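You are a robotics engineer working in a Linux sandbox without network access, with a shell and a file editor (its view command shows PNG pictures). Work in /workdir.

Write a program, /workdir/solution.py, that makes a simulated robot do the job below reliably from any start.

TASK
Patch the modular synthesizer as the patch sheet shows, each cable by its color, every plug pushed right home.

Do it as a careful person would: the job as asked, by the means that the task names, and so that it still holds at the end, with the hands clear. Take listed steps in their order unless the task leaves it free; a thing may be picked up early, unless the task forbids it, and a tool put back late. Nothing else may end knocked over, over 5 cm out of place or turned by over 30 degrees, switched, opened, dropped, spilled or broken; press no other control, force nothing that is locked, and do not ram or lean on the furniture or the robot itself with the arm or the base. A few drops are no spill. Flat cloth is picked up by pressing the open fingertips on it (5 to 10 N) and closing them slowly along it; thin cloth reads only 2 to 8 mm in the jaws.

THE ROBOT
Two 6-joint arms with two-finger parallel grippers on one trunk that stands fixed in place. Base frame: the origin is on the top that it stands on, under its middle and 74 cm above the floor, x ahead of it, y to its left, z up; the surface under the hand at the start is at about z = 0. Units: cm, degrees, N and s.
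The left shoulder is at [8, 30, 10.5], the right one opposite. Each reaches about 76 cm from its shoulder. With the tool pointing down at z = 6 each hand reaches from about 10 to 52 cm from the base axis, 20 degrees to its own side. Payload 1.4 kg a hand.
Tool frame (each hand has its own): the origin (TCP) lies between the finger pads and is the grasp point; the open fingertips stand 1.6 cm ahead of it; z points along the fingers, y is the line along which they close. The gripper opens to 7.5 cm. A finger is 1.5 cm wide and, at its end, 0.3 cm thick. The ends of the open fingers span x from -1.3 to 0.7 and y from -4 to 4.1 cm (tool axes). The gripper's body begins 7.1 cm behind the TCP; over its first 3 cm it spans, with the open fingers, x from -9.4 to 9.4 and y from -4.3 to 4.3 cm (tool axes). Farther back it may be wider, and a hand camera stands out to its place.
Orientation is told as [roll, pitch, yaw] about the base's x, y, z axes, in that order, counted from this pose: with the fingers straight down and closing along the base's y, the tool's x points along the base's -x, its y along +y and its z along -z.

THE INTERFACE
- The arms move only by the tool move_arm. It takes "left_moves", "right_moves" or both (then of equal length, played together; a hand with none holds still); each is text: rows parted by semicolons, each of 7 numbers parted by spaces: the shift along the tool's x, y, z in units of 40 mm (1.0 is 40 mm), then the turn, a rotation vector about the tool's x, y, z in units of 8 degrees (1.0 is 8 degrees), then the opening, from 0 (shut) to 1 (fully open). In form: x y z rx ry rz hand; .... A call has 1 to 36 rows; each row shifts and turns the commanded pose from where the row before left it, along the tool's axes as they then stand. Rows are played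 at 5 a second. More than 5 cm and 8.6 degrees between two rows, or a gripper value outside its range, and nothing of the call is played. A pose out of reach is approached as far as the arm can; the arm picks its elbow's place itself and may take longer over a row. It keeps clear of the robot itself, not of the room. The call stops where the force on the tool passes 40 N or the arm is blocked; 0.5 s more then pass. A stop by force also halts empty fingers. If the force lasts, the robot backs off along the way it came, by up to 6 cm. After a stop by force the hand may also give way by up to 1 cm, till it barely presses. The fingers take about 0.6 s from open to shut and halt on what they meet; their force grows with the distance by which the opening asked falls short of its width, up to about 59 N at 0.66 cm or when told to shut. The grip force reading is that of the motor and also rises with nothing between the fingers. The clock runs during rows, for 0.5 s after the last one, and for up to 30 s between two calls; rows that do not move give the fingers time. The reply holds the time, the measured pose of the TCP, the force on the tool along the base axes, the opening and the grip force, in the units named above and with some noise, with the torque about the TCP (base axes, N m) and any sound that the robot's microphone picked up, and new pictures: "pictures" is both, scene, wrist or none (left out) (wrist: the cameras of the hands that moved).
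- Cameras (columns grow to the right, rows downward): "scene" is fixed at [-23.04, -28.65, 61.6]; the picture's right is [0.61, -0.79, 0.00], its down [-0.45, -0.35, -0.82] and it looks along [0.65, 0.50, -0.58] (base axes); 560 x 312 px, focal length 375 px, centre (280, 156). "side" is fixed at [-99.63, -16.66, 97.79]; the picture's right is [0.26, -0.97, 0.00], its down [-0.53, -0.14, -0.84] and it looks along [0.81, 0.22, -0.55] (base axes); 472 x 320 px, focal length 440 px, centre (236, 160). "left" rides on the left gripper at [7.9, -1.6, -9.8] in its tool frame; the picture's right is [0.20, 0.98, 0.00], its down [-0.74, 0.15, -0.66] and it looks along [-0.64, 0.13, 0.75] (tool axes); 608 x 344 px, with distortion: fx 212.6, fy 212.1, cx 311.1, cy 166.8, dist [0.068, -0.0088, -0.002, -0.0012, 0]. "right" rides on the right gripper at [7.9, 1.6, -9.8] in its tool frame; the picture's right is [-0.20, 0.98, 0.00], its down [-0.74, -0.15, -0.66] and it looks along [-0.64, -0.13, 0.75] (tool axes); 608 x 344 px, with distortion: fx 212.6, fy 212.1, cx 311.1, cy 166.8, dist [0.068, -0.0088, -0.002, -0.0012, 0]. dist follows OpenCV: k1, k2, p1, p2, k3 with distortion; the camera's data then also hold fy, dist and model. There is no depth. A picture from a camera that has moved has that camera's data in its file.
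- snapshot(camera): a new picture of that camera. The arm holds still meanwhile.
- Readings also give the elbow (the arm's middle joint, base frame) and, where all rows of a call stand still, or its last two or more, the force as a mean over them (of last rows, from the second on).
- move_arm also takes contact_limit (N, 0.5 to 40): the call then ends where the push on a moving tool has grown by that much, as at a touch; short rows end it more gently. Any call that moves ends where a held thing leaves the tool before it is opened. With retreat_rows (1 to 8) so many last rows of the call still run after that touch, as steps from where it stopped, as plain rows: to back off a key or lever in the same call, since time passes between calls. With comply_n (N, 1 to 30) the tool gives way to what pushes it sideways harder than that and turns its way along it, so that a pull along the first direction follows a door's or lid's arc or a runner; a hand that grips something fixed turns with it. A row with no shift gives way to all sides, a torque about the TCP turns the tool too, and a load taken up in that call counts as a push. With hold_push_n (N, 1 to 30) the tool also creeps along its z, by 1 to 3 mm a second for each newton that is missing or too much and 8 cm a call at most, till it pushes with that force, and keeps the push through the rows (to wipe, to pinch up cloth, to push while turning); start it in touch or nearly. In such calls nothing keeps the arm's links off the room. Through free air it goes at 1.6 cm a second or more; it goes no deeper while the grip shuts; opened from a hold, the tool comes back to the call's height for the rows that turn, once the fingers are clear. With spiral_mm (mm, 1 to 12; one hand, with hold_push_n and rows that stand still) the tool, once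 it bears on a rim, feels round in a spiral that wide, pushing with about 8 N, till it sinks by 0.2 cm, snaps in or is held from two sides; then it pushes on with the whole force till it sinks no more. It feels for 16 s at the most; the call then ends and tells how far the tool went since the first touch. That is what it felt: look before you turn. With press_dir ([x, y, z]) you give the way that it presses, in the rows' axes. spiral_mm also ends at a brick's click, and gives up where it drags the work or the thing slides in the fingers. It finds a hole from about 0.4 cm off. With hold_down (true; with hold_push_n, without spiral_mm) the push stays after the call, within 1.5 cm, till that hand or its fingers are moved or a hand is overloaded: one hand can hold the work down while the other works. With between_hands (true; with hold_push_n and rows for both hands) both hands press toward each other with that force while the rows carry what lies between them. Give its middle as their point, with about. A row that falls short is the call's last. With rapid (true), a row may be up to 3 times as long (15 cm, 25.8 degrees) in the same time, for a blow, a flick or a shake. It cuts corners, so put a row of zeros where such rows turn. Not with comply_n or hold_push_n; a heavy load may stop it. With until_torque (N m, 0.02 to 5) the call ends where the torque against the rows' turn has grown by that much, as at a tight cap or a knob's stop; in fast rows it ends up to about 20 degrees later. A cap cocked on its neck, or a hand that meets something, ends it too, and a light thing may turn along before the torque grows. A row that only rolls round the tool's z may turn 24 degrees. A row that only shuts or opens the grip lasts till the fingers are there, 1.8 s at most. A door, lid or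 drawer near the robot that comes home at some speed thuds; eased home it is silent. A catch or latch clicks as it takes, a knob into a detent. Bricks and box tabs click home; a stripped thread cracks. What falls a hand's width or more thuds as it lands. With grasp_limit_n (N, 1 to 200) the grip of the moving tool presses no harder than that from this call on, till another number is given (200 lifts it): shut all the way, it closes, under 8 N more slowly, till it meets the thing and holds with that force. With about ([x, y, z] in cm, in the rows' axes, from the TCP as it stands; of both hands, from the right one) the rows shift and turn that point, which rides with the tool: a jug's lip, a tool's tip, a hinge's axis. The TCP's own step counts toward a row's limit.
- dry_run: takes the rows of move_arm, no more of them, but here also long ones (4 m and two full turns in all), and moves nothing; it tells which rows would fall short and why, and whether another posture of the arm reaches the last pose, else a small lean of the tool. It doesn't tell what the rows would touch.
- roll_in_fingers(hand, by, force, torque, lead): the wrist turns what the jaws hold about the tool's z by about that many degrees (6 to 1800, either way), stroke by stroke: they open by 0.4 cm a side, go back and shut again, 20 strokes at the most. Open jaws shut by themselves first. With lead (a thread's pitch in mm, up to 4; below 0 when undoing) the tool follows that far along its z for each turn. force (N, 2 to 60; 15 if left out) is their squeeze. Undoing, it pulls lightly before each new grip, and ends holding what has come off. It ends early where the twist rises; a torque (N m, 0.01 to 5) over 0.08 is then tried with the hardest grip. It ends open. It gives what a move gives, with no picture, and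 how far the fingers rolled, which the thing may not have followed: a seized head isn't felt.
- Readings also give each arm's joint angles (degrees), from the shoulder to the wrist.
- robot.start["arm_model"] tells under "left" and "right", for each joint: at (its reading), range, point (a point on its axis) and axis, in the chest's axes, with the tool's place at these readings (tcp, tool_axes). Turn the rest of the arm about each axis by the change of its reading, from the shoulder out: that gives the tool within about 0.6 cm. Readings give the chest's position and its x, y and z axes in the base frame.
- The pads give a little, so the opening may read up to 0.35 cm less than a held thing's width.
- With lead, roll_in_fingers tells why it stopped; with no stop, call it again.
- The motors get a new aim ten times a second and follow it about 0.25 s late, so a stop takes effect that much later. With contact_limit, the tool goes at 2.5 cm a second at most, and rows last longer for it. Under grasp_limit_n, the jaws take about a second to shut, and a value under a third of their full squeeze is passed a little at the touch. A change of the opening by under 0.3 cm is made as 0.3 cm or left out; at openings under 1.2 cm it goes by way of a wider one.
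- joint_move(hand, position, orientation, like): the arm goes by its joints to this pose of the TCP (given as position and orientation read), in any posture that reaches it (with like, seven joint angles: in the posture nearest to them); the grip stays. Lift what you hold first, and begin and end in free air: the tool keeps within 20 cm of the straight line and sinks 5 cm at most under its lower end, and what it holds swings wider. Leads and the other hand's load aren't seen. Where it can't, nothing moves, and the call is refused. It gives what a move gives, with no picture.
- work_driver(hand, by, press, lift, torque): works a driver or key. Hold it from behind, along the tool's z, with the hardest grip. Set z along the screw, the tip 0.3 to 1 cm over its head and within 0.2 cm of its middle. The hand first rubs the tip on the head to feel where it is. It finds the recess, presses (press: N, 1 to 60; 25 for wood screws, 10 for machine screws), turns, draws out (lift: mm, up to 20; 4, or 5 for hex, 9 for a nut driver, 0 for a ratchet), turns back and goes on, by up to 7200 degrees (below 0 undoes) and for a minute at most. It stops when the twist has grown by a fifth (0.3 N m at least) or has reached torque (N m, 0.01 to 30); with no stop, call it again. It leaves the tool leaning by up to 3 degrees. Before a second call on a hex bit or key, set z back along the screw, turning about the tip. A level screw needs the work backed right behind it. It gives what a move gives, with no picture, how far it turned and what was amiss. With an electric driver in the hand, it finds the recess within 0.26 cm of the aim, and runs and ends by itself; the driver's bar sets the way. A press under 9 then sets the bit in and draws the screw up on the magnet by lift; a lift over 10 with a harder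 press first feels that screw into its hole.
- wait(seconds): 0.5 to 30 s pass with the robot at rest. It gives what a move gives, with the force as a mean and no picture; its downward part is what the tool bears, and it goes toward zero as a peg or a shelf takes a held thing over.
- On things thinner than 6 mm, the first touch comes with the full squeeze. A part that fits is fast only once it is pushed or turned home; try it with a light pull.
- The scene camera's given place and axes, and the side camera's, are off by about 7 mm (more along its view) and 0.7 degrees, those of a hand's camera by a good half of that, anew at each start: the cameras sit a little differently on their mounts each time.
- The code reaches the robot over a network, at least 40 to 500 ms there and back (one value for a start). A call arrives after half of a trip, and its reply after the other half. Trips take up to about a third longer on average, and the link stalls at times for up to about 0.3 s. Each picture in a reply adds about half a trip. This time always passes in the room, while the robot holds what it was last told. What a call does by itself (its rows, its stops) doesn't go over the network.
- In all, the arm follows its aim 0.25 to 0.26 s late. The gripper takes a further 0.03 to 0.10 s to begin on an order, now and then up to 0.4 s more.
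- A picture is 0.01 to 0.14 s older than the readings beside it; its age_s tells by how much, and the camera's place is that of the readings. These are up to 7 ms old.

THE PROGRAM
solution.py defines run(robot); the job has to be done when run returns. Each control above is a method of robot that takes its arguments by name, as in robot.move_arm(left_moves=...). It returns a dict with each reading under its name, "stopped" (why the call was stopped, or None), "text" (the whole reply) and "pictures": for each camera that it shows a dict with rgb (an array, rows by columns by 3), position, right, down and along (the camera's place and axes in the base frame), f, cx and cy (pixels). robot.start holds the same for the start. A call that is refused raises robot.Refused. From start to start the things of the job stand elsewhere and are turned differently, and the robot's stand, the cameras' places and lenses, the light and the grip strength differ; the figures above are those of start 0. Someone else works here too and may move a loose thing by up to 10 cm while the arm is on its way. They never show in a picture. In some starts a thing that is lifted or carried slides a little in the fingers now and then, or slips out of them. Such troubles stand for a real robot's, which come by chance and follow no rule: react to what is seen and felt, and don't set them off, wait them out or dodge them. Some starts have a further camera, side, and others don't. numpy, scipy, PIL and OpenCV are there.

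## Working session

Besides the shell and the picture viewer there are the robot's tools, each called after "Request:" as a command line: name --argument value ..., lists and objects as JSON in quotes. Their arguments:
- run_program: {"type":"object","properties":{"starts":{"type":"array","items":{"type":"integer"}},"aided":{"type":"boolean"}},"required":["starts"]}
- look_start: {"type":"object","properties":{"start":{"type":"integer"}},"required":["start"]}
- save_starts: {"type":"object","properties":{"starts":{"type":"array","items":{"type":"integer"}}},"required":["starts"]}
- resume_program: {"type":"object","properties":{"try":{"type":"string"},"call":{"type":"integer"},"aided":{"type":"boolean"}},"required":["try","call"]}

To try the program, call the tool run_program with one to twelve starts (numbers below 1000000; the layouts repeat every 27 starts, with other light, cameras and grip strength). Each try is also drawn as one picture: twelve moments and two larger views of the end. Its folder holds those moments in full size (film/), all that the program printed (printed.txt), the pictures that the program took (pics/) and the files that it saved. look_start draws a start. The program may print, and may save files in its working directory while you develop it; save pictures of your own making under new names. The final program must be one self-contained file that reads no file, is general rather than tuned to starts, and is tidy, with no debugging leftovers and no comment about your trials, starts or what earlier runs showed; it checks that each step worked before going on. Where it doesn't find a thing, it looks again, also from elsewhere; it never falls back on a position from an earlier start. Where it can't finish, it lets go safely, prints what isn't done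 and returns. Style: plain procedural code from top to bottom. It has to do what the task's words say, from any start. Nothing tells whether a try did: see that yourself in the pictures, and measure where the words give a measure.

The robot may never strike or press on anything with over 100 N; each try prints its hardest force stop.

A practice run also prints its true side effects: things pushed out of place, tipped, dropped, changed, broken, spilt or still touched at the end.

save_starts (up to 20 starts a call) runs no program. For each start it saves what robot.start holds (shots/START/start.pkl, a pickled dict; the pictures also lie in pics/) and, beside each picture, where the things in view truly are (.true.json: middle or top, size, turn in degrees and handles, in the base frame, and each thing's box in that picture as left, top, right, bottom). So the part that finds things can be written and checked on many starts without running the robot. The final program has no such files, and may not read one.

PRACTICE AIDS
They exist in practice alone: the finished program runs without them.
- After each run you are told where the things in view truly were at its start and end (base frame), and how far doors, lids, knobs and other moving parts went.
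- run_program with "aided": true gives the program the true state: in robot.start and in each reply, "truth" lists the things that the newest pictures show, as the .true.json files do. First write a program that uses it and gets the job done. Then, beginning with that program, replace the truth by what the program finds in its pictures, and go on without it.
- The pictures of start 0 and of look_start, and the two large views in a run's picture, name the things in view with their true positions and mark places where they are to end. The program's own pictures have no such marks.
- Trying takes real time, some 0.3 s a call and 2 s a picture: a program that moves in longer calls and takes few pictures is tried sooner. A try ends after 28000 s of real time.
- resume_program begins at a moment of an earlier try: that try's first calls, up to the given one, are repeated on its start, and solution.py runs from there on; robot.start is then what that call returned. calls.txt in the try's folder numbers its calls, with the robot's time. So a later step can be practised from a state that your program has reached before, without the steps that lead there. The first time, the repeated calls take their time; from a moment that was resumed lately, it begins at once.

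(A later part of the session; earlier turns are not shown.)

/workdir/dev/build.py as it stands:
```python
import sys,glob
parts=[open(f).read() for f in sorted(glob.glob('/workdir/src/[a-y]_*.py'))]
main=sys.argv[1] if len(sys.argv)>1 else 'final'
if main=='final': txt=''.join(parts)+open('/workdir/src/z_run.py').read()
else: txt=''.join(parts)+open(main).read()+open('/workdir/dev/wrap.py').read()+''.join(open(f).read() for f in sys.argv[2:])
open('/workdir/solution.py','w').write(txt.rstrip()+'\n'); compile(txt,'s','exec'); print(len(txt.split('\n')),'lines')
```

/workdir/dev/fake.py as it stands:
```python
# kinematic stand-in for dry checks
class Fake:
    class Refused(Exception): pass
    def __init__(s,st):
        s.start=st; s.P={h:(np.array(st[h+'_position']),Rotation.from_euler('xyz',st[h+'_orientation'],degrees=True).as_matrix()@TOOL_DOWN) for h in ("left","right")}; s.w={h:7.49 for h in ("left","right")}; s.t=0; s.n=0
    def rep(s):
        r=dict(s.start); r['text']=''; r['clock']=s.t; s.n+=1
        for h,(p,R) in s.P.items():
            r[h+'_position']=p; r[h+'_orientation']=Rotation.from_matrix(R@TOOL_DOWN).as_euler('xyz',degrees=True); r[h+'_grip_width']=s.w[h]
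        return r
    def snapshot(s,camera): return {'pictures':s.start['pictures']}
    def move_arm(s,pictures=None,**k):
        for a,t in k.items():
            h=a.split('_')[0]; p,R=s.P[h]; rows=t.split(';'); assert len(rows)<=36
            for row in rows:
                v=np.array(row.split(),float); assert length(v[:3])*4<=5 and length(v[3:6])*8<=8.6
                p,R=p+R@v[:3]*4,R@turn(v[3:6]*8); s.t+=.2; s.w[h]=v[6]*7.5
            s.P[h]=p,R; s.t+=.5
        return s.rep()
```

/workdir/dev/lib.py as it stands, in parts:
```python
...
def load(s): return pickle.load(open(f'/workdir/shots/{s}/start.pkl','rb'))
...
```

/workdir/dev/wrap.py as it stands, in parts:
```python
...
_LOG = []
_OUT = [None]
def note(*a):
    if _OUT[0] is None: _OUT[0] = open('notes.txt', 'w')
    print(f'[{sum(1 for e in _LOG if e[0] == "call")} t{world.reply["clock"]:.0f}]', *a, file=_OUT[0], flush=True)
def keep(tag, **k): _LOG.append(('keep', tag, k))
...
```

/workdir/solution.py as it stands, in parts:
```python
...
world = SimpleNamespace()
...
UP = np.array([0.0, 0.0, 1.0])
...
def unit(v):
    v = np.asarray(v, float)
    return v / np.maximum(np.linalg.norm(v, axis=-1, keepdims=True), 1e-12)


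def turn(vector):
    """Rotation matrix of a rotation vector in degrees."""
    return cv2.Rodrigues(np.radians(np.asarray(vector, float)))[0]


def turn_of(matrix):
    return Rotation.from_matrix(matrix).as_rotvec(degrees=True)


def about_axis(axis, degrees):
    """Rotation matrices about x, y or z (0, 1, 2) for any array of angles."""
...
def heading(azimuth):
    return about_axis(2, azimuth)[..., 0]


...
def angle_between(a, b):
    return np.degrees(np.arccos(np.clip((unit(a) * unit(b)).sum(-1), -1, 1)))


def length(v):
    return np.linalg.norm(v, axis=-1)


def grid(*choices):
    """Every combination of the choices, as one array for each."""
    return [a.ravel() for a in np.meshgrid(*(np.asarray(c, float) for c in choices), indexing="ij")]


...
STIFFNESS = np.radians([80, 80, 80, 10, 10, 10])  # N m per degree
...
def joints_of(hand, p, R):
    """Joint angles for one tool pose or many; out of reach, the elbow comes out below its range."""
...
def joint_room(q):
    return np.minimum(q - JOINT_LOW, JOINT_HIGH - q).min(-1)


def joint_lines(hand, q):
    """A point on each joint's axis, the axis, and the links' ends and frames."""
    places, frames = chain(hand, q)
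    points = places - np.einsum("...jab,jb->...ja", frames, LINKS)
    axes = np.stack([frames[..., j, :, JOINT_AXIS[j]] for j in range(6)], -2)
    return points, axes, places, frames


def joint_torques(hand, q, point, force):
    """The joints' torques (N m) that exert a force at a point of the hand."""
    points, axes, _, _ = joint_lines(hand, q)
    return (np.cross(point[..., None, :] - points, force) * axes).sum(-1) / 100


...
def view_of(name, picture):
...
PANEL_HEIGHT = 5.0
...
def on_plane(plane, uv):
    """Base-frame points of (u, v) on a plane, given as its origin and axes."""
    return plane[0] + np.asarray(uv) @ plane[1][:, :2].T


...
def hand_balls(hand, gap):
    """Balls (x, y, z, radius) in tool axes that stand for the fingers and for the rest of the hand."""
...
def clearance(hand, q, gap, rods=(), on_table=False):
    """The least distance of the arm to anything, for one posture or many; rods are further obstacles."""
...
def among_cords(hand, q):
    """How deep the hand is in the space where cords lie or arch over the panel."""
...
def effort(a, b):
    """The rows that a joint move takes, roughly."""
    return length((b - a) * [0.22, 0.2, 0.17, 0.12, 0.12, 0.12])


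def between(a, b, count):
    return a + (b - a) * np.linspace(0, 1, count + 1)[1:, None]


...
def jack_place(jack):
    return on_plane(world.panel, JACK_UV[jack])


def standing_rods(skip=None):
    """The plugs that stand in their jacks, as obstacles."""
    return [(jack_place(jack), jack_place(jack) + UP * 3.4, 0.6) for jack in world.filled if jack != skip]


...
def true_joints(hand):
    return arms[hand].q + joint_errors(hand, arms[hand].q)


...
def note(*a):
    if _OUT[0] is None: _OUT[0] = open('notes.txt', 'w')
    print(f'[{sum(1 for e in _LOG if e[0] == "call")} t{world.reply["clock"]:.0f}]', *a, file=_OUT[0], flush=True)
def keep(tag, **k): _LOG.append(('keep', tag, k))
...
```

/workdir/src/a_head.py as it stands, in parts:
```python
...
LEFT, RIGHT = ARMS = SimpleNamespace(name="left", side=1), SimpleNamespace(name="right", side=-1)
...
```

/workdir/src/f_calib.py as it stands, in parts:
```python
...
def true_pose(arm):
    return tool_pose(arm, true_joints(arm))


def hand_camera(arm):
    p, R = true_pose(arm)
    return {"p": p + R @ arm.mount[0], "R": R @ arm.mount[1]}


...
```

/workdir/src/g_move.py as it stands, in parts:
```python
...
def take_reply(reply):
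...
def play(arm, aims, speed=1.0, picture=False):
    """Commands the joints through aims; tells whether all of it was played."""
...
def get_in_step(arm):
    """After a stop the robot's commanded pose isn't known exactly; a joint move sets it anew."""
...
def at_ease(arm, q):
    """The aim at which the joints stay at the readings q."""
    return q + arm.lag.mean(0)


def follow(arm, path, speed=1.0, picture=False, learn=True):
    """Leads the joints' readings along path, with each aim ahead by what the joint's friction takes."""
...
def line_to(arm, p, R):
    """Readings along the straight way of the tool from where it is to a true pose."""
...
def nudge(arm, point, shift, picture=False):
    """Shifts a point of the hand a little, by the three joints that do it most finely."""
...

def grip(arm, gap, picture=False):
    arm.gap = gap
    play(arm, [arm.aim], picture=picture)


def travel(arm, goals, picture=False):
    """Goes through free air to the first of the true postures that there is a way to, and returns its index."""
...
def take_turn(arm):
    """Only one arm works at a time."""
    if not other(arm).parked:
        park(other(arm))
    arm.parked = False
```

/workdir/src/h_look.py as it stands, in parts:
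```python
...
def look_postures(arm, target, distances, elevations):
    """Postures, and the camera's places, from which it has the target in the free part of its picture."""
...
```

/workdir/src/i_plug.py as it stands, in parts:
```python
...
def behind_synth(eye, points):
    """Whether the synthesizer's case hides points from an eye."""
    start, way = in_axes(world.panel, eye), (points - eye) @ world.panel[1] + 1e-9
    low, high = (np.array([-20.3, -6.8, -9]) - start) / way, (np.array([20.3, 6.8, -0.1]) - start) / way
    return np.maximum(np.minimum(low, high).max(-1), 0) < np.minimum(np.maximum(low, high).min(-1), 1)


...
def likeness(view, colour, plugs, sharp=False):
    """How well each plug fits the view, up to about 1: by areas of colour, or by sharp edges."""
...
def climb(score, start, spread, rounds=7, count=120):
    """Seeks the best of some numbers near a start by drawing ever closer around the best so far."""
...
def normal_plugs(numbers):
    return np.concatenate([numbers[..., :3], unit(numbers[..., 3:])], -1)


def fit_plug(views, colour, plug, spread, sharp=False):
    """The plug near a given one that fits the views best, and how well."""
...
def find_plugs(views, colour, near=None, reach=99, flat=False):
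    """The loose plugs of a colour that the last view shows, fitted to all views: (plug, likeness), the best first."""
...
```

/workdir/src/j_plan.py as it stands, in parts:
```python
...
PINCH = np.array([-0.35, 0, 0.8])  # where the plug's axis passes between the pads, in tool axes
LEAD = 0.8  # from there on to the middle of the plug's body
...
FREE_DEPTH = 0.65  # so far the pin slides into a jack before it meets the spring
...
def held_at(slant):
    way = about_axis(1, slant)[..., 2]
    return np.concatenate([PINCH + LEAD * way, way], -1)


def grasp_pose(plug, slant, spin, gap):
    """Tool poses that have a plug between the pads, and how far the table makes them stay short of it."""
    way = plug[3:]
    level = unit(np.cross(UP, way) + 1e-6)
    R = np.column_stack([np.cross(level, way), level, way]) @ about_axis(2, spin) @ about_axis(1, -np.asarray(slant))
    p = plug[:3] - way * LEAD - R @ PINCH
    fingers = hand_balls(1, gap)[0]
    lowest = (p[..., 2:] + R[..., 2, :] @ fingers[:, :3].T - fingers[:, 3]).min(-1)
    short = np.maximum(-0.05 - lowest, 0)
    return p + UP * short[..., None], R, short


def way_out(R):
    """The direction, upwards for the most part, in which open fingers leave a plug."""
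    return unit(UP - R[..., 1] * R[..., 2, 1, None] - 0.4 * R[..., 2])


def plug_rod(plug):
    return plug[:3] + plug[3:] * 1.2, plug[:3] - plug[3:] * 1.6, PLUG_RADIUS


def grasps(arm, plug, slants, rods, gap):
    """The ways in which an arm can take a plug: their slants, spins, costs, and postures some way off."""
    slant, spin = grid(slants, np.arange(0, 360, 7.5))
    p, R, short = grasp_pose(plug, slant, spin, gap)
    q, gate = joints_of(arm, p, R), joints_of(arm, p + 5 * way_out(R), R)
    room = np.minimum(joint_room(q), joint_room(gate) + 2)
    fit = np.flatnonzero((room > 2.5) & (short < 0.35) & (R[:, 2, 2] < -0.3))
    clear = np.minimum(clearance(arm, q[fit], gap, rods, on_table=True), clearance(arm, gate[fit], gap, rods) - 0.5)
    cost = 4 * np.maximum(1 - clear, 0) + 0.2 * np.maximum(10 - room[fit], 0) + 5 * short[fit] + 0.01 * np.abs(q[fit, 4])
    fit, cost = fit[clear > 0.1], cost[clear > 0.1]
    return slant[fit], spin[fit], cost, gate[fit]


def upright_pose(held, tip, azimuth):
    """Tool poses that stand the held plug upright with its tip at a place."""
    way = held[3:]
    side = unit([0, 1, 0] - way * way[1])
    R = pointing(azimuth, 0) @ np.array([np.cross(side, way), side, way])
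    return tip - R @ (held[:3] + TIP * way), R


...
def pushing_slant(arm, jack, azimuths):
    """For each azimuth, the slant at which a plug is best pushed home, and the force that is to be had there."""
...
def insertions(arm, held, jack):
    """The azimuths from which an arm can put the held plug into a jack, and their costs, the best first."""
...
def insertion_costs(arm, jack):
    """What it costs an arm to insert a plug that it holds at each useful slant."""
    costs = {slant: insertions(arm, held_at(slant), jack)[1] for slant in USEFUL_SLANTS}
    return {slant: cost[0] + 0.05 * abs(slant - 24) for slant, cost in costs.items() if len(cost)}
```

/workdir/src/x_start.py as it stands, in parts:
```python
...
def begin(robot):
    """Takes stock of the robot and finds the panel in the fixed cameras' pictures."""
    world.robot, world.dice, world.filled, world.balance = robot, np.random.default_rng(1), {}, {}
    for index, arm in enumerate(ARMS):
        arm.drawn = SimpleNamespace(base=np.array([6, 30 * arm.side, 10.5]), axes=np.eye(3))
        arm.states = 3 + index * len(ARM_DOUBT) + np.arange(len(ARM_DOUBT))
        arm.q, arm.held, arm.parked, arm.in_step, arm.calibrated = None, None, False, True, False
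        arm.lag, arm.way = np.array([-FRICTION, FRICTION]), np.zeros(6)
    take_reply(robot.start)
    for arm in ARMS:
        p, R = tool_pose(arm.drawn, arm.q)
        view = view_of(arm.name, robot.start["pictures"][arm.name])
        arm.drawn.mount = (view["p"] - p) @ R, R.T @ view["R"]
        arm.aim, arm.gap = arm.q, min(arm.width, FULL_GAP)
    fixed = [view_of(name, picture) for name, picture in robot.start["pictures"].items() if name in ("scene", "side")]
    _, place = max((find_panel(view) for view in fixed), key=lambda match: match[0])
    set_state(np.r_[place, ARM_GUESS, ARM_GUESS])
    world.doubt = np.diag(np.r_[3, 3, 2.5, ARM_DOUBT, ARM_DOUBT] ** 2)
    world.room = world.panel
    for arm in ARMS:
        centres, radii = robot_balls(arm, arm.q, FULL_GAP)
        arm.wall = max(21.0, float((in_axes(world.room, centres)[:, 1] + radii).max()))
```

```bash
cd /workdir && python3 - <<'E'
import re
p='src/j_plan.py'; s=open(p).read()
old=s[s.index('def grasp_pose'):s.index('def way_out')]
new='''def grasp_axes(plug, slant, spin):
    way = plug[3:]
    level = unit(np.cross(UP, way) + 1e-6)
    return np.column_stack([np.cross(level, way), level, way]) @ about_axis(2, spin) @ about_axis(1, -np.asarray(slant))


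def lowest_finger(p, R, gap):
    fingers = hand_balls(1, gap)[0]
    return (p[..., 2:] + R[..., 2, :] @ fingers[:, :3].T - fingers[:, 3]).min(-1)


def grasp_place(plug, R, gap):
    """Where the tool has a plug between its pads, and how far the table makes it stay short of that."""
    p = plug[:3] - plug[3:] * LEAD - R @ PINCH
    short = np.maximum(-lowest_finger(p, R, gap), 0)
    return p + UP * short[..., None], short


'''
s=s.replace(old,new)
old=s[s.index('def grasps('):s.index('def upright_pose')]
new='''def lies_flat(plug):
    return plug[2] < PLUG_RADIUS + 0.35 and abs(plug[5]) < 0.2


def gap_for(plug):
    return 3.0 if lies_flat(plug) else 3.8


def grasps(arm, plug, slants, rods):
    """The ways in which an arm can take a plug, each with its cost, its slant and the tool's axes."""
    slant, spin = grid(slants, np.arange(0, 360, 7.5))
    gap, R = gap_for(plug), grasp_axes(plug, slant, spin)
    p, short = grasp_place(plug, R, gap)
    q, gate = joints_of(arm, p, R), joints_of(arm, p + 5 * way_out(R), R)
    room = np.minimum(joint_room(q), joint_room(gate) + 2)
    fit = np.flatnonzero((room > 2.5) & (short < 0.35) & (R[:, 2, 2] < -0.3))
    clear = np.minimum(clearance(arm, q[fit], gap, rods, on_table=True), clearance(arm, gate[fit], gap, rods) - 0.5)
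    cost = 4 * np.maximum(1 - clear, 0) + 0.2 * np.maximum(10 - room[fit], 0) + 5 * short[fit] + 0.01 * np.abs(q[fit, 4])
    return [SimpleNamespace(arm=arm, plug=plug, slant=slant[i], R=R[i], cost=c) for i, c in zip(fit[clear > 0.1], cost[clear > 0.1])]


'''
s=s.replace(old,new)
open(p,'w').write(s)
p='src/h_look.py'; s=open(p).read()
s+='''def look_at(arm, spot, distances, elevations, earlier=()):
    """A view of a spot, if it can be done from another side than the earlier views."""
    take_turn(arm)
    q, places = look_postures(arm, spot, distances, elevations)
    cost = 0.3 * effort(q, arm.q) + among_cords(arm, q) + 30 * behind_synth(spot + UP, places) + 0.4 * length(places - spot)
    for view in earlier:
        cost += 0.5 * np.maximum(40 - angle_between(places - spot, view["p"] - spot), 0)
    travel(arm, q[np.argsort(cost)[:12]], picture=True)
    return see(arm)


def calibrate(arm):
    """Shows the panel to an arm's camera from several sides."""
    views = []
    for u in (0, -6, 6, 0, -6, 6, 0):
        distances, elevations = ((22, 28, 36), (35, 50, 70)) if arm.calibrated else ((32, 38, 44), (50, 65))
        views.append(look_at(arm, on_plane(world.panel, (u, -2)), distances, elevations, views))
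        if sum("marks" in view for view in views) == 3:
            return
    raise RuntimeError("the panel is not to be seen")


def pin_panel():
    """Takes the panel's place as given from now on, so that places once measured stay true."""
    shared = world.doubt[:, :3]
    world.doubt = world.doubt - shared @ np.linalg.solve(shared[:3] + 1e-4 * np.eye(3), shared.T)


'''
open(p,'w').write(s)
E
cat > src/k_take.py <<'E'
# ---------------------------------------------------------------- finding and taking plugs

SURE = 0.6  # the likeness from which on a thing counts as a plug


def looker(spot):
    """The arm at work, unless the other is much nearer to a spot."""
    return min(ARMS, key=lambda arm: length(spot - arm.base) + 12 * arm.parked)


def likely_spots(colour):
    """Places to look at for a loose plug of a colour, the likeliest first."""
    if colour in world.last_seen:
        yield world.last_seen[colour]
    for name in world.fixed_cameras:
        for plug, _ in find_plugs([snapshot(name)], colour, flat=True)[:1]:
            yield plug[:3]
    for uv in ((0, -20), (-30, -15), (30, -15), (0, -2), (0, -38)):
        yield on_plane(world.panel, uv) * [1, 1, 0]


def locate(colour):
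    """The loose plugs of a colour, seen from two sides, and these two views."""
    for spot in likely_spots(colour):
        views = [look_at(looker(spot), spot, (24, 30, 38), (50, 70, 88))]
        for _ in range(3):
            found = find_plugs(views[-2:], colour)
            if len(views) > 1 and found and found[0][1] > SURE:
                world.last_seen[colour] = found[0][0][:3]
                return [plug for plug, score in found if score > SURE], views[-2:]
            found = found or find_plugs(views[-1:], colour)
            if not found:
                break
            spot = found[0][0][:3]
            views.append(look_at(looker(spot), spot, (18, 24, 30), (35, 55, 80), views[-2:]))
    raise RuntimeError(f"found no loose {colour} plug")


def obstacles(plug, plugs):
    return standing_rods() + [plug_rod(neighbour) for neighbour in plugs if neighbour is not plug]


def useful_grasp(plugs, costs):
    """The best grasp on one of the plugs, of those that an arm can go on to insert at a known cost, or None."""
    options = [grasp for arm in ARMS for plug in plugs for grasp in grasps(arm, plug, list(costs[arm.name]), obstacles(plug, plugs))]
    return min(options, key=lambda grasp: grasp.cost + costs[grasp.arm.name][grasp.slant], default=None)


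def swing(a, b):
    """The least rotation that takes one direction to another."""
    return turn(unit(np.cross(a, b)) * angle_between(a, b))


def in_world(arm, held):
    p, R = true_pose(arm)
    return np.concatenate([p + held[..., :3] @ R.T, held[..., 3:] @ R.T], -1)


def fit_held(arm, view, colour):
    """The plug in the tool's axes, corrected by a view as far as that can tell, and how well it fits."""
    middle, way = arm.held[:3], arm.held[3:]
    sight = unit((middle - arm.mount[0]) * [1, 0, 1])
    shifts = np.array([0.5 * np.cross(sight, [0, 1, 0]), 0.12 * sight, [0, 0.08, 0]])
    swings = np.array([0.05 * np.cross(way, [0, 1, 0]), [0, 0.04, 0]])

    def held(changes):
        return np.concatenate([middle + changes[..., :3] @ shifts, unit(way + changes[..., 3:] @ swings)], -1)

    def score(changes):
        plugs = in_world(arm, held(changes))
        return (likeness(view, colour, plugs) + likeness(view, colour, plugs, True)) / 2 - 0.01 * (changes ** 2).sum(-1)

    best, top = climb(score, np.zeros(5), np.ones(5))
    return held(best), top


def take(grasp, colour, views):
    """Closes the fingers on a plug, looking at it anew on the way, and lifts it."""
    arm, plug, R, gap = grasp.arm, grasp.plug, grasp.R, gap_for(grasp.plug)
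    take_turn(arm)
    arm.gap = gap
    travel(arm, [joints_of(arm, grasp_place(plug, R, gap)[0] + 5 * way_out(R), R)], picture=True)
    for off in (2.2, 0):
        views = [*views, see(arm)]
        refit, score = fit_plug(views[-1:] if lies_flat(plug) else views, colour, plug, (0.35, 0.08))
        if likeness(views[-1], colour, refit[None])[0] < 0.4:
            raise RuntimeError("the plug is not where it was")
        if lies_flat(refit):
            refit = normal_plugs(refit * [1, 1, 1, 1, 1, 0])
        plug, R = refit, swing(plug[3:], refit[3:]) @ R
        follow(arm, line_to(arm, grasp_place(plug, R, gap)[0] + off * way_out(R), R), speed=0.3, picture=off > 0)
    if lies_flat(plug):
        lower(arm, true_pose(arm)[0], 0.6)
    p, R = true_pose(arm)
    middle = (plug[:3] - p) @ R
    if lies_flat(plug):
        middle += R[2] * (PLUG_RADIUS + lowest_finger(p, R, gap) - plug[2])
    grip(arm, 0)
    if not 0.85 < arm.width < 1.35:
        raise RuntimeError("the fingers did not close on the plug's body")
    arm.held = normal_plugs(np.r_[middle, plug[3:] @ R] * [1, 0, 1, 1, 0, 1])
    follow(arm, line_to(arm, p + 4 * way_out(R), R), speed=0.4)


E
cat > src/l_insert.py <<'E'
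# ---------------------------------------------------------------- inserting plugs

HOVER = 0.7  # the tip's height over the panel from which it is set down
# Where the tip is tried: along the camera's line of sight, which pictures tell least about, and across it.
PECKS = [(0, 0), (0.2, 0), (-0.2, 0), (0.4, 0), (-0.4, 0), (0.6, 0), (-0.6, 0), (0.1, 0.18), (-0.1, -0.18), (0.8, 0), (-0.8, 0)]


def tip_of(arm):
    plug = in_world(arm, arm.held)
    return plug[:3] + TIP * plug[3:]


def press(arm, point, forces, picture=False):
    """Exerts some forces in turn at a point of the hand, by aiming the soft joints beyond where they are."""
    torques = [joint_torques(arm, true_joints(arm), point, np.array(force, float)) for force in forces]
    return play(arm, [at_ease(arm, arm.q) + torque / STIFFNESS for torque in torques], picture=picture)


def check_held(arm, colour):
    """Looks at the panel and at the plug in the fingers."""
    held, score = fit_held(arm, see(arm), colour)
    if arm.width < 0.85 or score < 0.15:
        raise RuntimeError("the plug has slipped")
    arm.held = held


def peck(arm, colour, target):
    """Sets the tip down on a point of the panel, jiggles it, and tells how deep it got."""
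    for look in (False, False, True, False, False, False):
        tip = tip_of(arm)
        fall = shoulder_way(arm, tip)
        miss = target + fall * HOVER / fall[2] - tip
        if look or length((miss - fall * miss[2] / fall[2])) > 0.05 or abs(miss[2]) > 0.3:
            nudge(arm, tip, miss, picture=look)
        if look:
            check_held(arm, colour)
    lower(arm, tip_of(arm), tip_of(arm)[2] - PANEL_HEIGHT + 1.0)
    press(arm, tip_of(arm), [(0, 0, -4), (2, 0, -4), (-2, 0, -4), (0, 2, -4), (0, -2, -4), (0, 0, -4), (0, 0, -4), (0, 0, -1)], picture=True)
    see(arm)
    return PANEL_HEIGHT - tip_of(arm)[2]


def insert(arm, colour, jack):
    """Stands the held plug in a jack, as deep as it slides freely; returns the hand's azimuth."""
    place = jack_place(jack)
    azimuths = insertions(arm, arm.held, jack)[0]
    azimuth = azimuths[travel(arm, joints_of(arm, *upright_pose(arm.held, place + UP * 4.5, azimuths)), picture=True)]
    check_held(arm, colour)
    for along, across in PECKS:
        target = jack_place(jack) + along * heading(azimuth) + across * heading(azimuth + 90)
        follow(arm, line_to(arm, *upright_pose(arm.held, target + UP * HOVER, azimuth)), speed=0.3)
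        if peck(arm, colour, target) > 0.4:
            world.filled[jack] = colour
            return azimuth
    raise RuntimeError("the plug did not find the jack")


def press_home(arm, jack, azimuth):
    """Takes a plug that stands in its jack more from above, and pushes until it snaps in; tells whether it did."""
    slant, force = (value[0] for value in pushing_slant(arm, jack, np.array([azimuth])))
    grip(arm, 2.6)
    arm.held = None
    for look in (True, False):
        tip = jack_place(jack) - UP * FREE_DEPTH
        follow(arm, line_to(arm, *upright_pose(held_at(slant), tip, azimuth)), speed=0.4, picture=look)
        if look:
            see(arm)
    grip(arm, 0)
    snapped = False
    if 0.85 < arm.width < 1.35:
        for push in (min(20, force), min(25, force), force):
            whole = press(arm, tip, [(0, 0, -push)] * 3)
            snapped = "snap" in world.heard
            if snapped or not whole:
                break
        press(arm, tip, [(0, 0, -2)])
    grip(arm, 2.6)
    get_in_step(arm)
    p, R = true_pose(arm)
    follow(arm, line_to(arm, p + 5 * way_out(R), R), speed=0.5, picture=True, learn=False)
    return snapped


E
python3 - <<'E'
p='/workdir/src/g_move.py'; s=open(p).read()
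s=s.replace('''def grip(arm''','''def shoulder_way(arm, point):
    """How a point of the hand moves for each degree of the shoulder."""
    points, axes, _, _ = joint_lines(arm, true_joints(arm))
    return np.radians(np.cross(axes[1], point - points[1]))


def lower(arm, point, depth):
    """Lets a point of the hand sink, by the shoulder alone; the soft wrist yields if it meets something."""
    change = np.eye(6)[1] * depth / -shoulder_way(arm, point)[2]
    follow(arm, between(arm.q, arm.q + change, 3), learn=False)


def grip(arm''')
open(p,'w').write(s)
p='/workdir/src/x_start.py'; s=open(p).read()
s=s.replace('''    world.robot, world.dice, world.filled, world.balance = robot, np.random.default_rng(1), {}, {}
''','''    world.robot, world.dice = robot, np.random.default_rng(1)
    world.filled, world.last_seen, world.balance = {}, {}, {}
    world.fixed_cameras = [name for name in ("scene", "side") if name in robot.start["pictures"]]
''')
s=s.replace('''    fixed = [view_of(name, picture) for name, picture in robot.start["pictures"].items() if name in ("scene", "side")]
''','''    fixed = [view_of(name, robot.start["pictures"][name]) for name in world.fixed_cameras]
''')
open(p,'w').write(s)
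E
cat > dev/x2.py <<'E'
def run(robot):
    begin(robot)
    for arm in sorted(ARMS,key=lambda a:-length(a.base-world.panel[0])): calibrate(arm)
    pin_panel()
    for colour,jacks in (('yellow',(('out',0),('in',2))),):
        for jack in jacks:
            plugs,views=locate(colour)
            g=useful_grasp(plugs,{a.name:insertion_costs(a,jack) for a in ARMS}); note('grasp',g and (g.arm.name,g.slant,g.cost))
            take(g,colour,views)
            az=insert(g.arm,colour,jack)
            press_home(g.arm,jack,az)
            world.last_seen[colour]=jack_place(jack)*[1,1,0]-8*world.panel[1][:,1]
E
cat > dev/hooks.py <<'E'

# ======== hooks
def _truth(colour):
    T=world.reply.get('truth') or []
    T=T.get('things',[]) if isinstance(T,dict) else T
    return [(t['centre'],t['yaw'],t.get('tilt')) for t in T if t['name']==colour+' plug']
def _short(x):
    if isinstance(x,SimpleNamespace): return getattr(x,'name',None) or f'<{x.arm.name} {x.slant:.0f} c{x.cost:.1f} {x.plug}>'
    if isinstance(x,dict): return ('view'+('+' if 'marks' in x else '-')) if 'rgb' in x else 'dict'
    if isinstance(x,(list,tuple)): return '['+' '.join(_short(y) for y in x[:6])+']'
    if isinstance(x,(float,np.floating)): return f'{x:.2f}'
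    if isinstance(x,np.ndarray) and x.size>12: return f'array{x.shape}'
    return str(x)
def _hook(name,extra=None):
    if name not in globals(): return
    f=globals()[name]
    def g(*a,**k):
        try: r=f(*a,**k)
        except RuntimeError as e: note(name,_short(a),'RAISED',e); raise
        note(name,_short(a),'->',_short(r),*(extra(r,*a,**k) if extra else ())); return r
    globals()[name]=g
def _sum(): return dict(state=world.state.copy(),filled=dict(world.filled))
def _k_see(r,arm): keep('see',arm=arm.name,p=r['p'],R=r['R'],marks='marks' in r,held=arm.held,width=arm.width,pose=true_pose(arm),**_sum()); return ()
_see0=see
def see(arm):
    before=hand_camera(arm); r=_see0(arm); _k_see(r,arm)
    note('   see',arm.name,len(r['marks'][0]) if 'marks' in r else '-',r['p']-before['p'],f"{length(turn_of(r['R']@before['R'].T)):.2f}"); return r
for _n in ('calibrate','locate','useful_grasp','find_plugs','insert','press_home','relocate','lay_down','rake','read_sheet','seat_depth','back_off','park','refind_panel'): _hook(_n)
_hook('take',lambda r,g,c,v:(g.arm.held,g.arm.width))
_hook('fit_held',lambda r,a,v,c,*k:('tip',tip_of(a),_truth(c)))
_hook('peck',lambda r,a,c,t,*k:('tip',tip_of(a)-t,_truth(c)))
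_hook('nudge',lambda r,a,p,s,**k:('left',p+s-tip_of(a)))
_hook('press',lambda r,a,*k,**kk:(true_pose(a)[0],world.reply[a.name+'_contact_force']))
_hook('grip',lambda r,a,*k,**kk:(a.width,))
E
python3 dev/build.py dev/x2.py dev/hooks.py
cd dev && cat > dry.py <<'E'
import sys,pickle,os,shutil,time
os.makedirs('/tmp/dry',exist_ok=True); os.chdir('/tmp/dry')
exec(open('/workdir/solution.py').read()); exec(open('/workdir/dev/fake.py').read())
st=pickle.load(open(f'/workdir/shots/{sys.argv[1]}/start.pkl','rb'))
run(Fake(st)); print(open('notes.txt').read()[-int(sys.argv[2]):])
E
python3 dry.py 5 1500
```

```text
1392 lines
CRASH  "<string>", line 1316, in run
  File "<string>", line 1375, in g
  File "<string>", line 809, in calibrate
RuntimeError: the panel is not to be seen

cpu 2 calls 8
[1 t4] park [left] -> None
[2 t7]    see right - [0. 0. 0.] 0.00
[3 t9]    see right - [0. 0. 0.] 0.00
[4 t12]    see right - [0. 0. 0.] 0.00
[5 t14]    see right - [0. 0. 0.] 0.00
[6 t16]    see right - [0. 0. 0.] 0.00
[7 t19]    see right - [0. 0. 0.] 0.00
[8 t22]    see right - [0. 0. 0.] 0.00
[8 t22] calibrate [right] RAISED the panel is not to be seen
[8 t22] Traceback (most recent call last):
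  File "<string>", line 1354, in run
  File "<string>", line 1316, in run
  File "<string>", line 1375, in g
  File "<string>", line 809, in calibrate
RuntimeError: the panel is not to be seen
```

Request:
run_program --starts '[5]' --aided true

```text
start 5: the program ran to its end; ended at 223 s after 100 calls; force stops 0; side effects: md yellow a is still touched; picture: runs/023_start5/film.png
truly, at the start (base frame, cm): yellow patch cable middle [31.2, 25.2, 0.3]; yellow plug middle [20.1, 22.3, 0.6], turned -58.0 degrees; yellow plug middle [22.1, 19.1, 0.6], turned -58.0 degrees; red patch cable middle [36.6, 43.5, 0.3]; red plug middle [25.3, 43.8, 0.6], turned -82.0 degrees; red plug middle [25.8, 40.0, 0.6], turned -82.0 degrees; green patch cable middle [46.0, 23.5, 0.3]; green plug middle [33.6, 24.9, 0.6], turned -95.0 degrees; green plug middle [33.3, 21.1, 0.6], turned -95.0 degrees; blue patch cable middle [52.5, -29.5, 0.3]; blue plug middle [41.4, -32.0, 0.6], turned -67.0 degrees; blue plug middle [42.9, -35.5, 0.6], turned -67.0 degrees; white patch cable middle [36.1, -17.3, 0.3]; white plug middle [25.7, -12.7, 0.6], turned -80.0 degrees; white plug middle [26.4, -16.4, 0.6], turned -80.0 degrees; modular synthesizer middle [49.9, 1.1, 3.2], turned -91.0 degrees
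truly, at the end (base frame, cm): yellow patch cable middle [50.3, 15.2, 7.7]; yellow plug middle [45.3, 18.3, 7.5], turned -116.0 degrees; yellow plug middle [39.8, 18.6, 1.8], turned -67.0 degrees; red patch cable middle [36.6, 43.5, 0.3]; red plug middle [25.3, 43.8, 0.6], turned -82.0 degrees; red plug middle [25.8, 40.0, 0.6], turned -82.0 degrees; green patch cable middle [46.1, 22.5, 0.4]; green plug middle [35.9, 16.0, 0.6], turned -56.0 degrees; green plug middle [33.4, 21.4, 0.6], turned -97.0 degrees; blue patch cable middle [52.5, -29.5, 0.3]; blue plug middle [41.4, -32.0, 0.6], turned -67.0 degrees; blue plug middle [42.9, -35.5, 0.6], turned -67.0 degrees; white patch cable middle [36.1, -17.3, 0.3]; white plug middle [25.7, -12.7, 0.6], turned -80.0 degrees; white plug middle [26.4, -16.4, 0.6], turned -80.0 degrees; modular synthesizer middle [49.9, 1.1, 3.2], turned -91.0 degrees
CRASH ^^^^
  File "solution.py", line 1257, in insert
    raise RuntimeError("the plug did not find the jack")
RuntimeError: the plug did not find the jack

cpu 8 calls 100
```

```bash
cd /workdir && cut -c1-230 runs/023_start5/notes.txt | head -80
```

```text
[1 t5] park [left] -> None
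[2 t8]    see right 27 [-0.06  0.21  0.15] 4.18
[3 t11]    see right 16 [-0.16  0.33 -0.29] 0.42
[4 t15]    see right 12 [ 0.14 -0.11  0.01] 0.40
[4 t15] calibrate [right] -> None
[5 t20] park [right] -> None
[6 t26]    see left 25 [0.96 0.16 0.6 ] 4.39
[7 t30]    see left 15 [ 0.07  0.23 -0.72] 2.48
[8 t32]    see left 16 [ 0.03 -0.13 -0.18] 0.53
[8 t32] calibrate [left] -> None
[9 t32] find_plugs [[view-] yellow] -> [[[35.63 30.47  0.6   0.96  0.28 -0.04] 0.43] [[-12.99 -54.31   0.61  -1.     0.02  -0.01] 0.43] [[32.7  29.68  0.61  0.97  0.24 -0.  ] 0.42]]
[10 t37]    see left 7 [ 0.06  0.31 -0.  ] 0.23
[10 t37] find_plugs [[view+] yellow] -> [[[31.57 24.72  7.87 -0.65 -0.12  0.75] 0.50] [[36.37 28.57  2.44  0.62  0.26 -0.75] 0.42]]
[11 t41]    see left 11 [0.04 0.12 0.02] 0.12
[11 t41] find_plugs [[view+ view+] yellow] -> [[[19.55 22.56  0.58 -0.84 -0.54 -0.01] 0.48] [[21.63 19.34  0.6  -0.84 -0.54  0.  ] 0.45]]
[12 t46]    see left - [0. 0. 0.] 0.00
[12 t46] find_plugs [[view+ view-] yellow] -> [[[19.69 22.65  0.88 -0.84 -0.54 -0.01] 0.92] [[21.71 19.43  0.84 -0.84 -0.54  0.01] 0.88]]
[12 t46] locate [yellow] -> [[[19.69 22.65  0.88 -0.84 -0.54 -0.01] [21.71 19.43  0.84 -0.84 -0.54  0.01]] [view+ view-]]
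[12 t46] useful_grasp [[[19.69 22.65  0.88 -0.84 -0.54 -0.01] [21.71 19.43  0.84 -0.84 -0.54  0.01]] dict] -> <left 57 c0.1 [19.69 22.65  0.88 -0.84 -0.54 -0.01]>
[12 t46] grasp ('left', np.float64(57.0), np.float64(0.13319636248520575))
[13 t50]    see left - [0. 0. 0.] 0.00
[14 t53]    see left - [0. 0. 0.] 0.00
[17 t58] grip [left 0] -> None 1.07
[18 t61] take [<left 57 c0.1 [19.69 22.65  0.88 -0.84 -0.54 -0.01]> yellow [view+ view-]] -> None [-0.01 -0.    1.21  0.82 -0.    0.58] 1.07
[19 t66]    see left 23 [ 0.02  0.1  -0.11] 0.30
[19 t66] fit_held [left view+ yellow] -> [[-0.04 -0.04  1.21  0.83  0.01  0.56] 0.48] tip [45.12 18.73  8.65] [([45.9, 18.1, 11.2], -117.0, 1), ([39.8, 18.6, 1.8], -67.0, 46)]
[21 t70] nudge [left [45.5  18.67  5.83] [ 0.04 -0.   -0.13]] -> None left [-0.14  0.07 -0.22]
[22 t72] nudge [left [45.67 18.61  5.92] [-0.14  0.07 -0.22]] -> None left [ 0.16 -0.04  0.23]
[23 t74] nudge [left [45.38 18.71  5.47] [ 0.16 -0.05  0.23]] -> None left [0.07 0.01 0.11]
[23 t74]    see left 19 [ 0.04  0.06 -0.01] 0.40
[23 t74] fit_held [left view+ yellow] -> [[-0.08 -0.04  1.24  0.82  0.01  0.58] 0.49] tip [45.55 18.79  5.56] [([46.3, 18.2, 8.1], -117.0, 1), ([39.8, 18.6, 1.8], -67.0, 46)]
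[24 t76] nudge [left [45.64 18.76  5.57] [-0.1  -0.09  0.13]] -> None left [-0.1  -0.18 -0.08]
[25 t78] nudge [left [45.64 18.85  5.78] [-0.11 -0.18 -0.08]] -> None left [0.06 0.03 0.06]
[26 t79] nudge [left [45.47 18.64  5.64] [0.07 0.03 0.06]] -> None left [0.08 0.11 0.03]
[28 t84] press [left [45.36 18.59  4.88] [[0 0 -4] [2 0 -4] [-2 0 -4] [0 2 -4] [0 -2 -4] [0 0 -4]]] -> True [44.37 19.    8.35] [-1.2, 0.7, 0.5]
[28 t84]    see left 18 [ 0.05 -0.05  0.03] 0.21
[28 t84] peck [left yellow [45.45 18.7   5.  ]] -> -0.02 tip [-0.07 -0.09  0.02] [([46.1, 18.1, 7.5], -117.0, 2), ([39.8, 18.6, 1.8], -67.0, 46)]
[30 t87] nudge [left [45.68 18.67  5.68] [ 0.05 -0.05  0.02]] -> None left [-0.06 -0.08 -0.06]
[31 t89] nudge [left [45.79 18.7   5.76] [-0.06 -0.08 -0.06]] -> None left [ 0.03  0.19 -0.06]
[32 t91] nudge [left [45.7  18.43  5.76] [ 0.03  0.19 -0.06]] -> None left [-0.01  0.1  -0.06]
[32 t91]    see left 18 [ 0.01  0.1  -0.02] 0.19
[32 t91] fit_held [left view+ yellow] -> [[-0.08 -0.03  1.25  0.82  0.01  0.57] 0.50] tip [45.75 18.61  5.75] [([46.4, 18.1, 8.2], -117.0, 1), ([39.8, 18.6, 1.8], -67.0, 46)]
[34 t95] press [left [45.83 18.56  4.96] [[0 0 -4] [2 0 -4] [-2 0 -4] [0 2 -4] [0 -2 -4] [0 0 -4]]] -> True [44.88 18.93  8.42] [0.2, 0.5, 0.1]
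[34 t95]    see left 16 [ 0.05 -0.01  0.  ] 0.10
[34 t95] peck [left yellow [45.64 18.64  5.  ]] -> -0.04 tip [ 0.24 -0.04  0.04] [([46.5, 18.1, 7.6], -117.0, 2), ([39.8, 18.6, 1.8], -67.0, 46)]
[36 t99] nudge [left [45.15 18.72  5.68] [0.19 0.01 0.02]] -> None left [-0.05  0.06 -0.02]
[37 t101] nudge [left [45.39 18.67  5.72] [-0.05  0.06 -0.02]] -> None left [ 0.04 -0.03  0.07]
[38 t102] nudge [left [45.3  18.76  5.63] [ 0.04 -0.03  0.07]] -> None left [-0.05  0.02 -0.01]
[38 t102]    see left 19 [-0.05  0.05 -0.01] 0.12
[38 t102] fit_held [left view+ yellow] -> [[-0.1  -0.03  1.25  0.82  0.01  0.57] 0.50] tip [45.34 18.74  5.67] [([46.0, 18.2, 8.2], -117.0, 1), ([39.8, 18.6, 1.8], -67.0, 46)]
[40 t107] press [left [45.25 18.79  4.65] [[0 0 -4] [2 0 -4] [-2 0 -4] [0 2 -4] [0 -2 -4] [0 0 -4]]] -> True [44.26 19.13  8.08] [-1.6, 0.5, 0.2]
[40 t107]    see left 16 [ 0.1  -0.05 -0.01] 0.16
[40 t107] peck [left yellow [45.26 18.75  5.  ]] -> 0.29 tip [ 0.08  0.03 -0.29] [([45.9, 18.2, 7.2], -117.0, 2), ([39.8, 18.6, 1.8], -67.0, 46)]
[42 t111] nudge [left [45.84 18.64  5.75] [ 0.07 -0.08 -0.05]] -> None left [-0.03 -0.04 -0.14]
[43 t113] nudge [left [45.95 18.6   5.84] [-0.03 -0.04 -0.14]] -> None left [0.04 0.17 0.03]
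[43 t113]    see left 20 [-0.05  0.02 -0.02] 0.16
[43 t113] fit_held [left view+ yellow] -> [[-0.05 -0.03  1.24  0.81  0.02  0.58] 0.48] tip [45.84 18.37  5.63] [([46.4, 17.9, 8.1], -117.0, 1), ([39.8, 18.6, 1.8], -67.0, 46)]
[44 t115] nudge [left [45.84 18.39  5.59] [0.08 0.17 0.11]] -> None left [0.07 0.21 0.08]
[45 t116] nudge [left [45.85 18.35  5.62] [0.07 0.21 0.08]] -> None left [0.05 0.12 0.04]
[46 t118] nudge [left [45.87 18.44  5.66] [0.05 0.12 0.04]] -> None left [ 0.   -0.01  0.04]
[48 t122] press [left [46.05 18.49  4.9 ] [[0 0 -4] [2 0 -4] [-2 0 -4] [0 2 -4] [0 -2 -4] [0 0 -4]]] -> True [45.03 18.77  8.37] [-0.8, 1.0, 0.8]
[48 t122]    see left 13 [0.08 0.05 0.02] 0.33
[48 t122] peck [left yellow [45.84 18.58  5.  ]] -> -0.01 tip [ 0.28 -0.01  0.01] [([46.7, 18.0, 7.6], -117.0, 2), ([39.8, 18.6, 1.8], -67.0, 46)]
[50 t126] nudge [left [45.17 18.71  5.89] [-0.02  0.08 -0.19]] -> None left [-0.02  0.12 -0.12]
[51 t128] nudge [left [45.17 18.67  5.82] [-0.02  0.12 -0.12]] -> None left [-0.02  0.1  -0.07]
[52 t129] nudge [left [45.17 18.68  5.77] [-0.02  0.1  -0.07]] -> None left [ 0.02 -0.08  0.  ]
[52 t129]    see left 20 [-0.04  0.02  0.01] 0.12
[52 t129] fit_held [left view+ yellow] -> [[-0.06 -0.03  1.25  0.8   0.01  0.6 ] 0.49] tip [45.09 18.86  5.69] [([45.7, 18.3, 8.2], -117.0, 2), ([39.8, 18.6, 1.8], -67.0, 46)]
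[53 t131] nudge [left [45.14 18.84  5.69] [ 0.01 -0.05  0.01]] -> None left [ 0.01 -0.02  0.01]
[55 t136] press [left [45.36 18.73  4.61] [[0 0 -4] [2 0 -4] [-2 0 -4] [0 2 -4] [0 -2 -4] [0 0 -4]]] -> True [44.35 19.05  8.07] [1.4, -0.4, 0.9]
[55 t136]    see left 18 [ 0.07 -0.05  0.  ] 0.25
[55 t136] peck [left yellow [45.07 18.81  5.  ]] -> 0.33 tip [ 0.36 -0.07 -0.33] [([46.0, 18.2, 7.2], -117.0, 3), ([39.8, 18.6, 1.8], -67.0, 46)]
[57 t139] nudge [left [45.46 18.72  4.84] [ 0.67 -0.23  0.86]] -> None left [ 0.01 -0.09  0.04]
[58 t141] nudge [left [46.11 18.59  5.66] [-0.   -0.09  0.04]] -> None left [0.06 0.17 0.04]
[59 t143] nudge [left [46.04 18.33  5.66] [0.06 0.17 0.04]] -> None left [0.04 0.12 0.04]
[59 t143]    see left 18 [-0.01  0.06  0.  ] 0.05
[59 t143] fit_held [left view+ yellow] -> [[-0.09 -0.04  1.29  0.8   0.01  0.6 ] 0.49] tip [46.07 18.45  5.65] [([46.6, 17.9, 8.2], -117.0, 3), ([39.8, 18.6, 1.8], -67.0, 46)]
[60 t145] nudge [left [46.13 18.39  5.65] [-0.03  0.11  0.05]] -> None left [-0.08 -0.05 -0.01]
[61 t146] nudge [left [46.19 18.56  5.71] [-0.08 -0.05 -0.01]] -> None left [-0.09 -0.05 -0.06]
[62 t148] nudge [left [46.2  18.55  5.76] [-0.09 -0.05 -0.06]] -> None left [-0.01  0.01 -0.02]
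```

View /workdir/runs/023_start5/film.png

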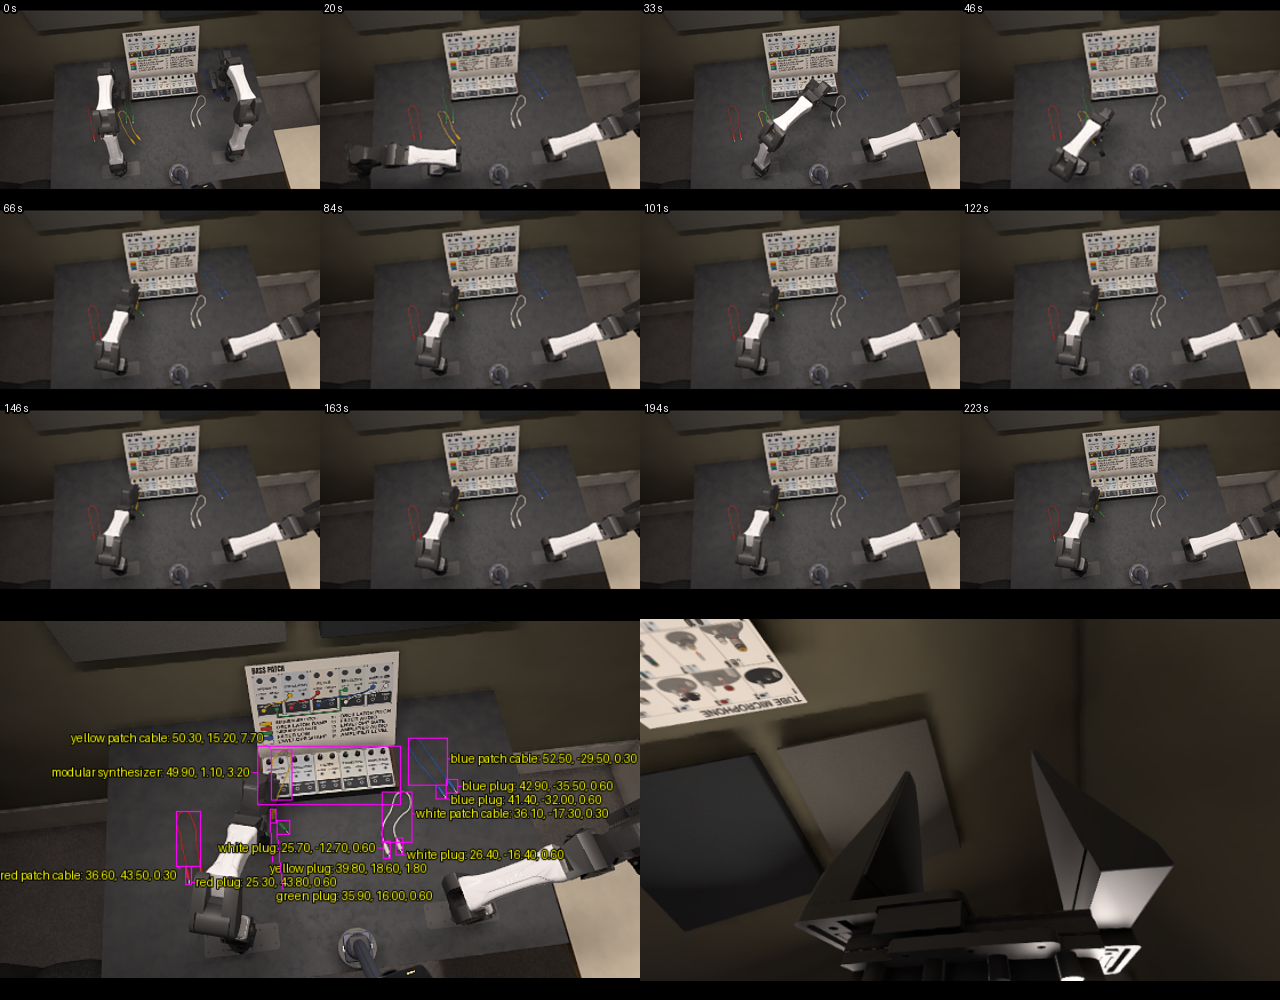

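```bash
cd /workdir && cat >> dev/hooks.py <<'E'
_SNAPS={}
def _ncalls(): return sum(1 for e in _LOG if e[0]=='call')+_BASE[0]
def _plain(x):
    if x is LEFT or x is RIGHT: return ('arm',x.name)
    if isinstance(x,(list,tuple)) and any(isinstance(y,dict) for y in x): return None
    return x if not isinstance(x,SimpleNamespace) else None
def _snapper(name):
    if name not in globals(): return
    f=globals()[name]
    def g(*a,**k):
        w={n:v for n,v in vars(world).items() if n not in('robot','reply')}
        _SNAPS.setdefault(_ncalls(),_pk.dumps((name,[_plain(x) for x in a],w,vars(LEFT),vars(RIGHT)))); note('>>',name,_short(a)); return f(*a,**k)
    globals()[name]=g
for _n in ('locate','insert','press_home','inspect'): _snapper(_n)
_dump0=dump
def dump(): _dump0(); _pk.dump(_SNAPS,open('snaps.pkl','wb'))
def restore(robot,run_name,call):
    name,a,w,l,r=_pk.loads(_pk.load(open(f'/workdir/runs/{run_name}/snaps.pkl','rb'))[call])
    vars(world).update(w); vars(LEFT).update(l); vars(RIGHT).update(r); world.robot=robot; world.reply=dict(robot.start,pictures={}); _BASE[0]=call
    if 'clock' in robot.start: take_reply(world.reply)
    else: take_reply(robot.wait(seconds=0.5))
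    return [(LEFT if x[1]=='left' else RIGHT) if isinstance(x,tuple) and x[0]=='arm' else x for x in a]
E
python3 - <<'E'
p='/workdir/dev/wrap.py'; s=open(p).read()
s=s.replace("_OUT = [None]","_OUT = [None]\n_BASE = [0]").replace('''if e[0] == "call")} t''','''if e[0] == "call")+_BASE[0]} t''').replace('world.reply["clock"]','world.reply.get("clock",0)')
open(p,'w').write(s)
E
cat > dev/x3.py <<'E'
def T(): return _truth('yellow')[0]
def run(robot):
    begin(robot)
    calibrate(LEFT); pin_panel()
    colour,jack='yellow',('out',0)
    world.last_seen[colour]=np.array([20,21,.6])
    plugs,views=locate(colour)
    g=useful_grasp(plugs,{'left':insertion_costs(LEFT,jack),'right':{}})
    take(g,colour,views)
    insert(LEFT,colour,jack)
def insert(arm,colour,jack):
    place = jack_place(jack)
    azimuths = insertions(arm, arm.held, jack)[0]
    azimuth = azimuths[travel(arm, joints_of(arm, *upright_pose(arm.held, place + UP * 4.5, azimuths)), picture=True)]
    check_held(arm, colour)
    d,e=heading(azimuth),heading(azimuth+90)
    def hover(target):
        follow(arm, line_to(arm, *upright_pose(arm.held, target + UP * HOVER, azimuth)), speed=0.3,picture=True); see(arm)
        for k in range(4):
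            tip = tip_of(arm); fall = shoulder_way(arm, tip); miss = target + fall * HOVER / fall[2] - tip
            if length((miss - fall * miss[2] / fall[2])) > 0.06 or abs(miss[2]) > 0.3: nudge(arm, tip, miss)
    def rel(): t=tip_of(arm)-place; return np.array([t@d,t@e,t[2]])
    for across in (0,0.12,-0.12,0.24):
        hover(place-0.7*d+across*e)
        lower(arm, tip_of(arm), tip_of(arm)[2] - PANEL_HEIGHT + 0.4); note('EXP across',across,'down',rel(),T())
        t0=tip_of(arm); p0,R0=true_pose(arm); q0=arm.q.copy(); qt=true_joints(arm)
        q1=joints_of(arm,p0+d,R0)-qt; way=np.sign(q1)*(np.abs(q1)>0.15)
        lag=np.where(way>0,arm.lag[1],np.where(way<0,arm.lag[0],arm.lag.mean(0)))
        for s in np.arange(0,1.3,0.15):
            F=-2.5*UP+1.0*d
            play(arm,[q0+q1*s+lag+joint_torques(arm,qt,t0,F)/STIFFNESS]); note('   s',round(s,2),rel(),T())
            if rel()[2]<-0.25: break
        for f in (3,5,7,9,11):
            play(arm,[at_ease(arm,arm.q)+joint_torques(arm,true_joints(arm),tip_of(arm),-f*UP)/STIFFNESS]*2); note('   F',f,rel(),T())
        press(arm,tip_of(arm),[(0,0,0)],picture=True); see(arm); note('   end',rel(),T())
        p,R=true_pose(arm); follow(arm,line_to(arm,p+UP*2,R),speed=.3,learn=False)
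E
python3 dev/build.py dev/x3.py dev/hooks.py
```

```text
1439 lines
```

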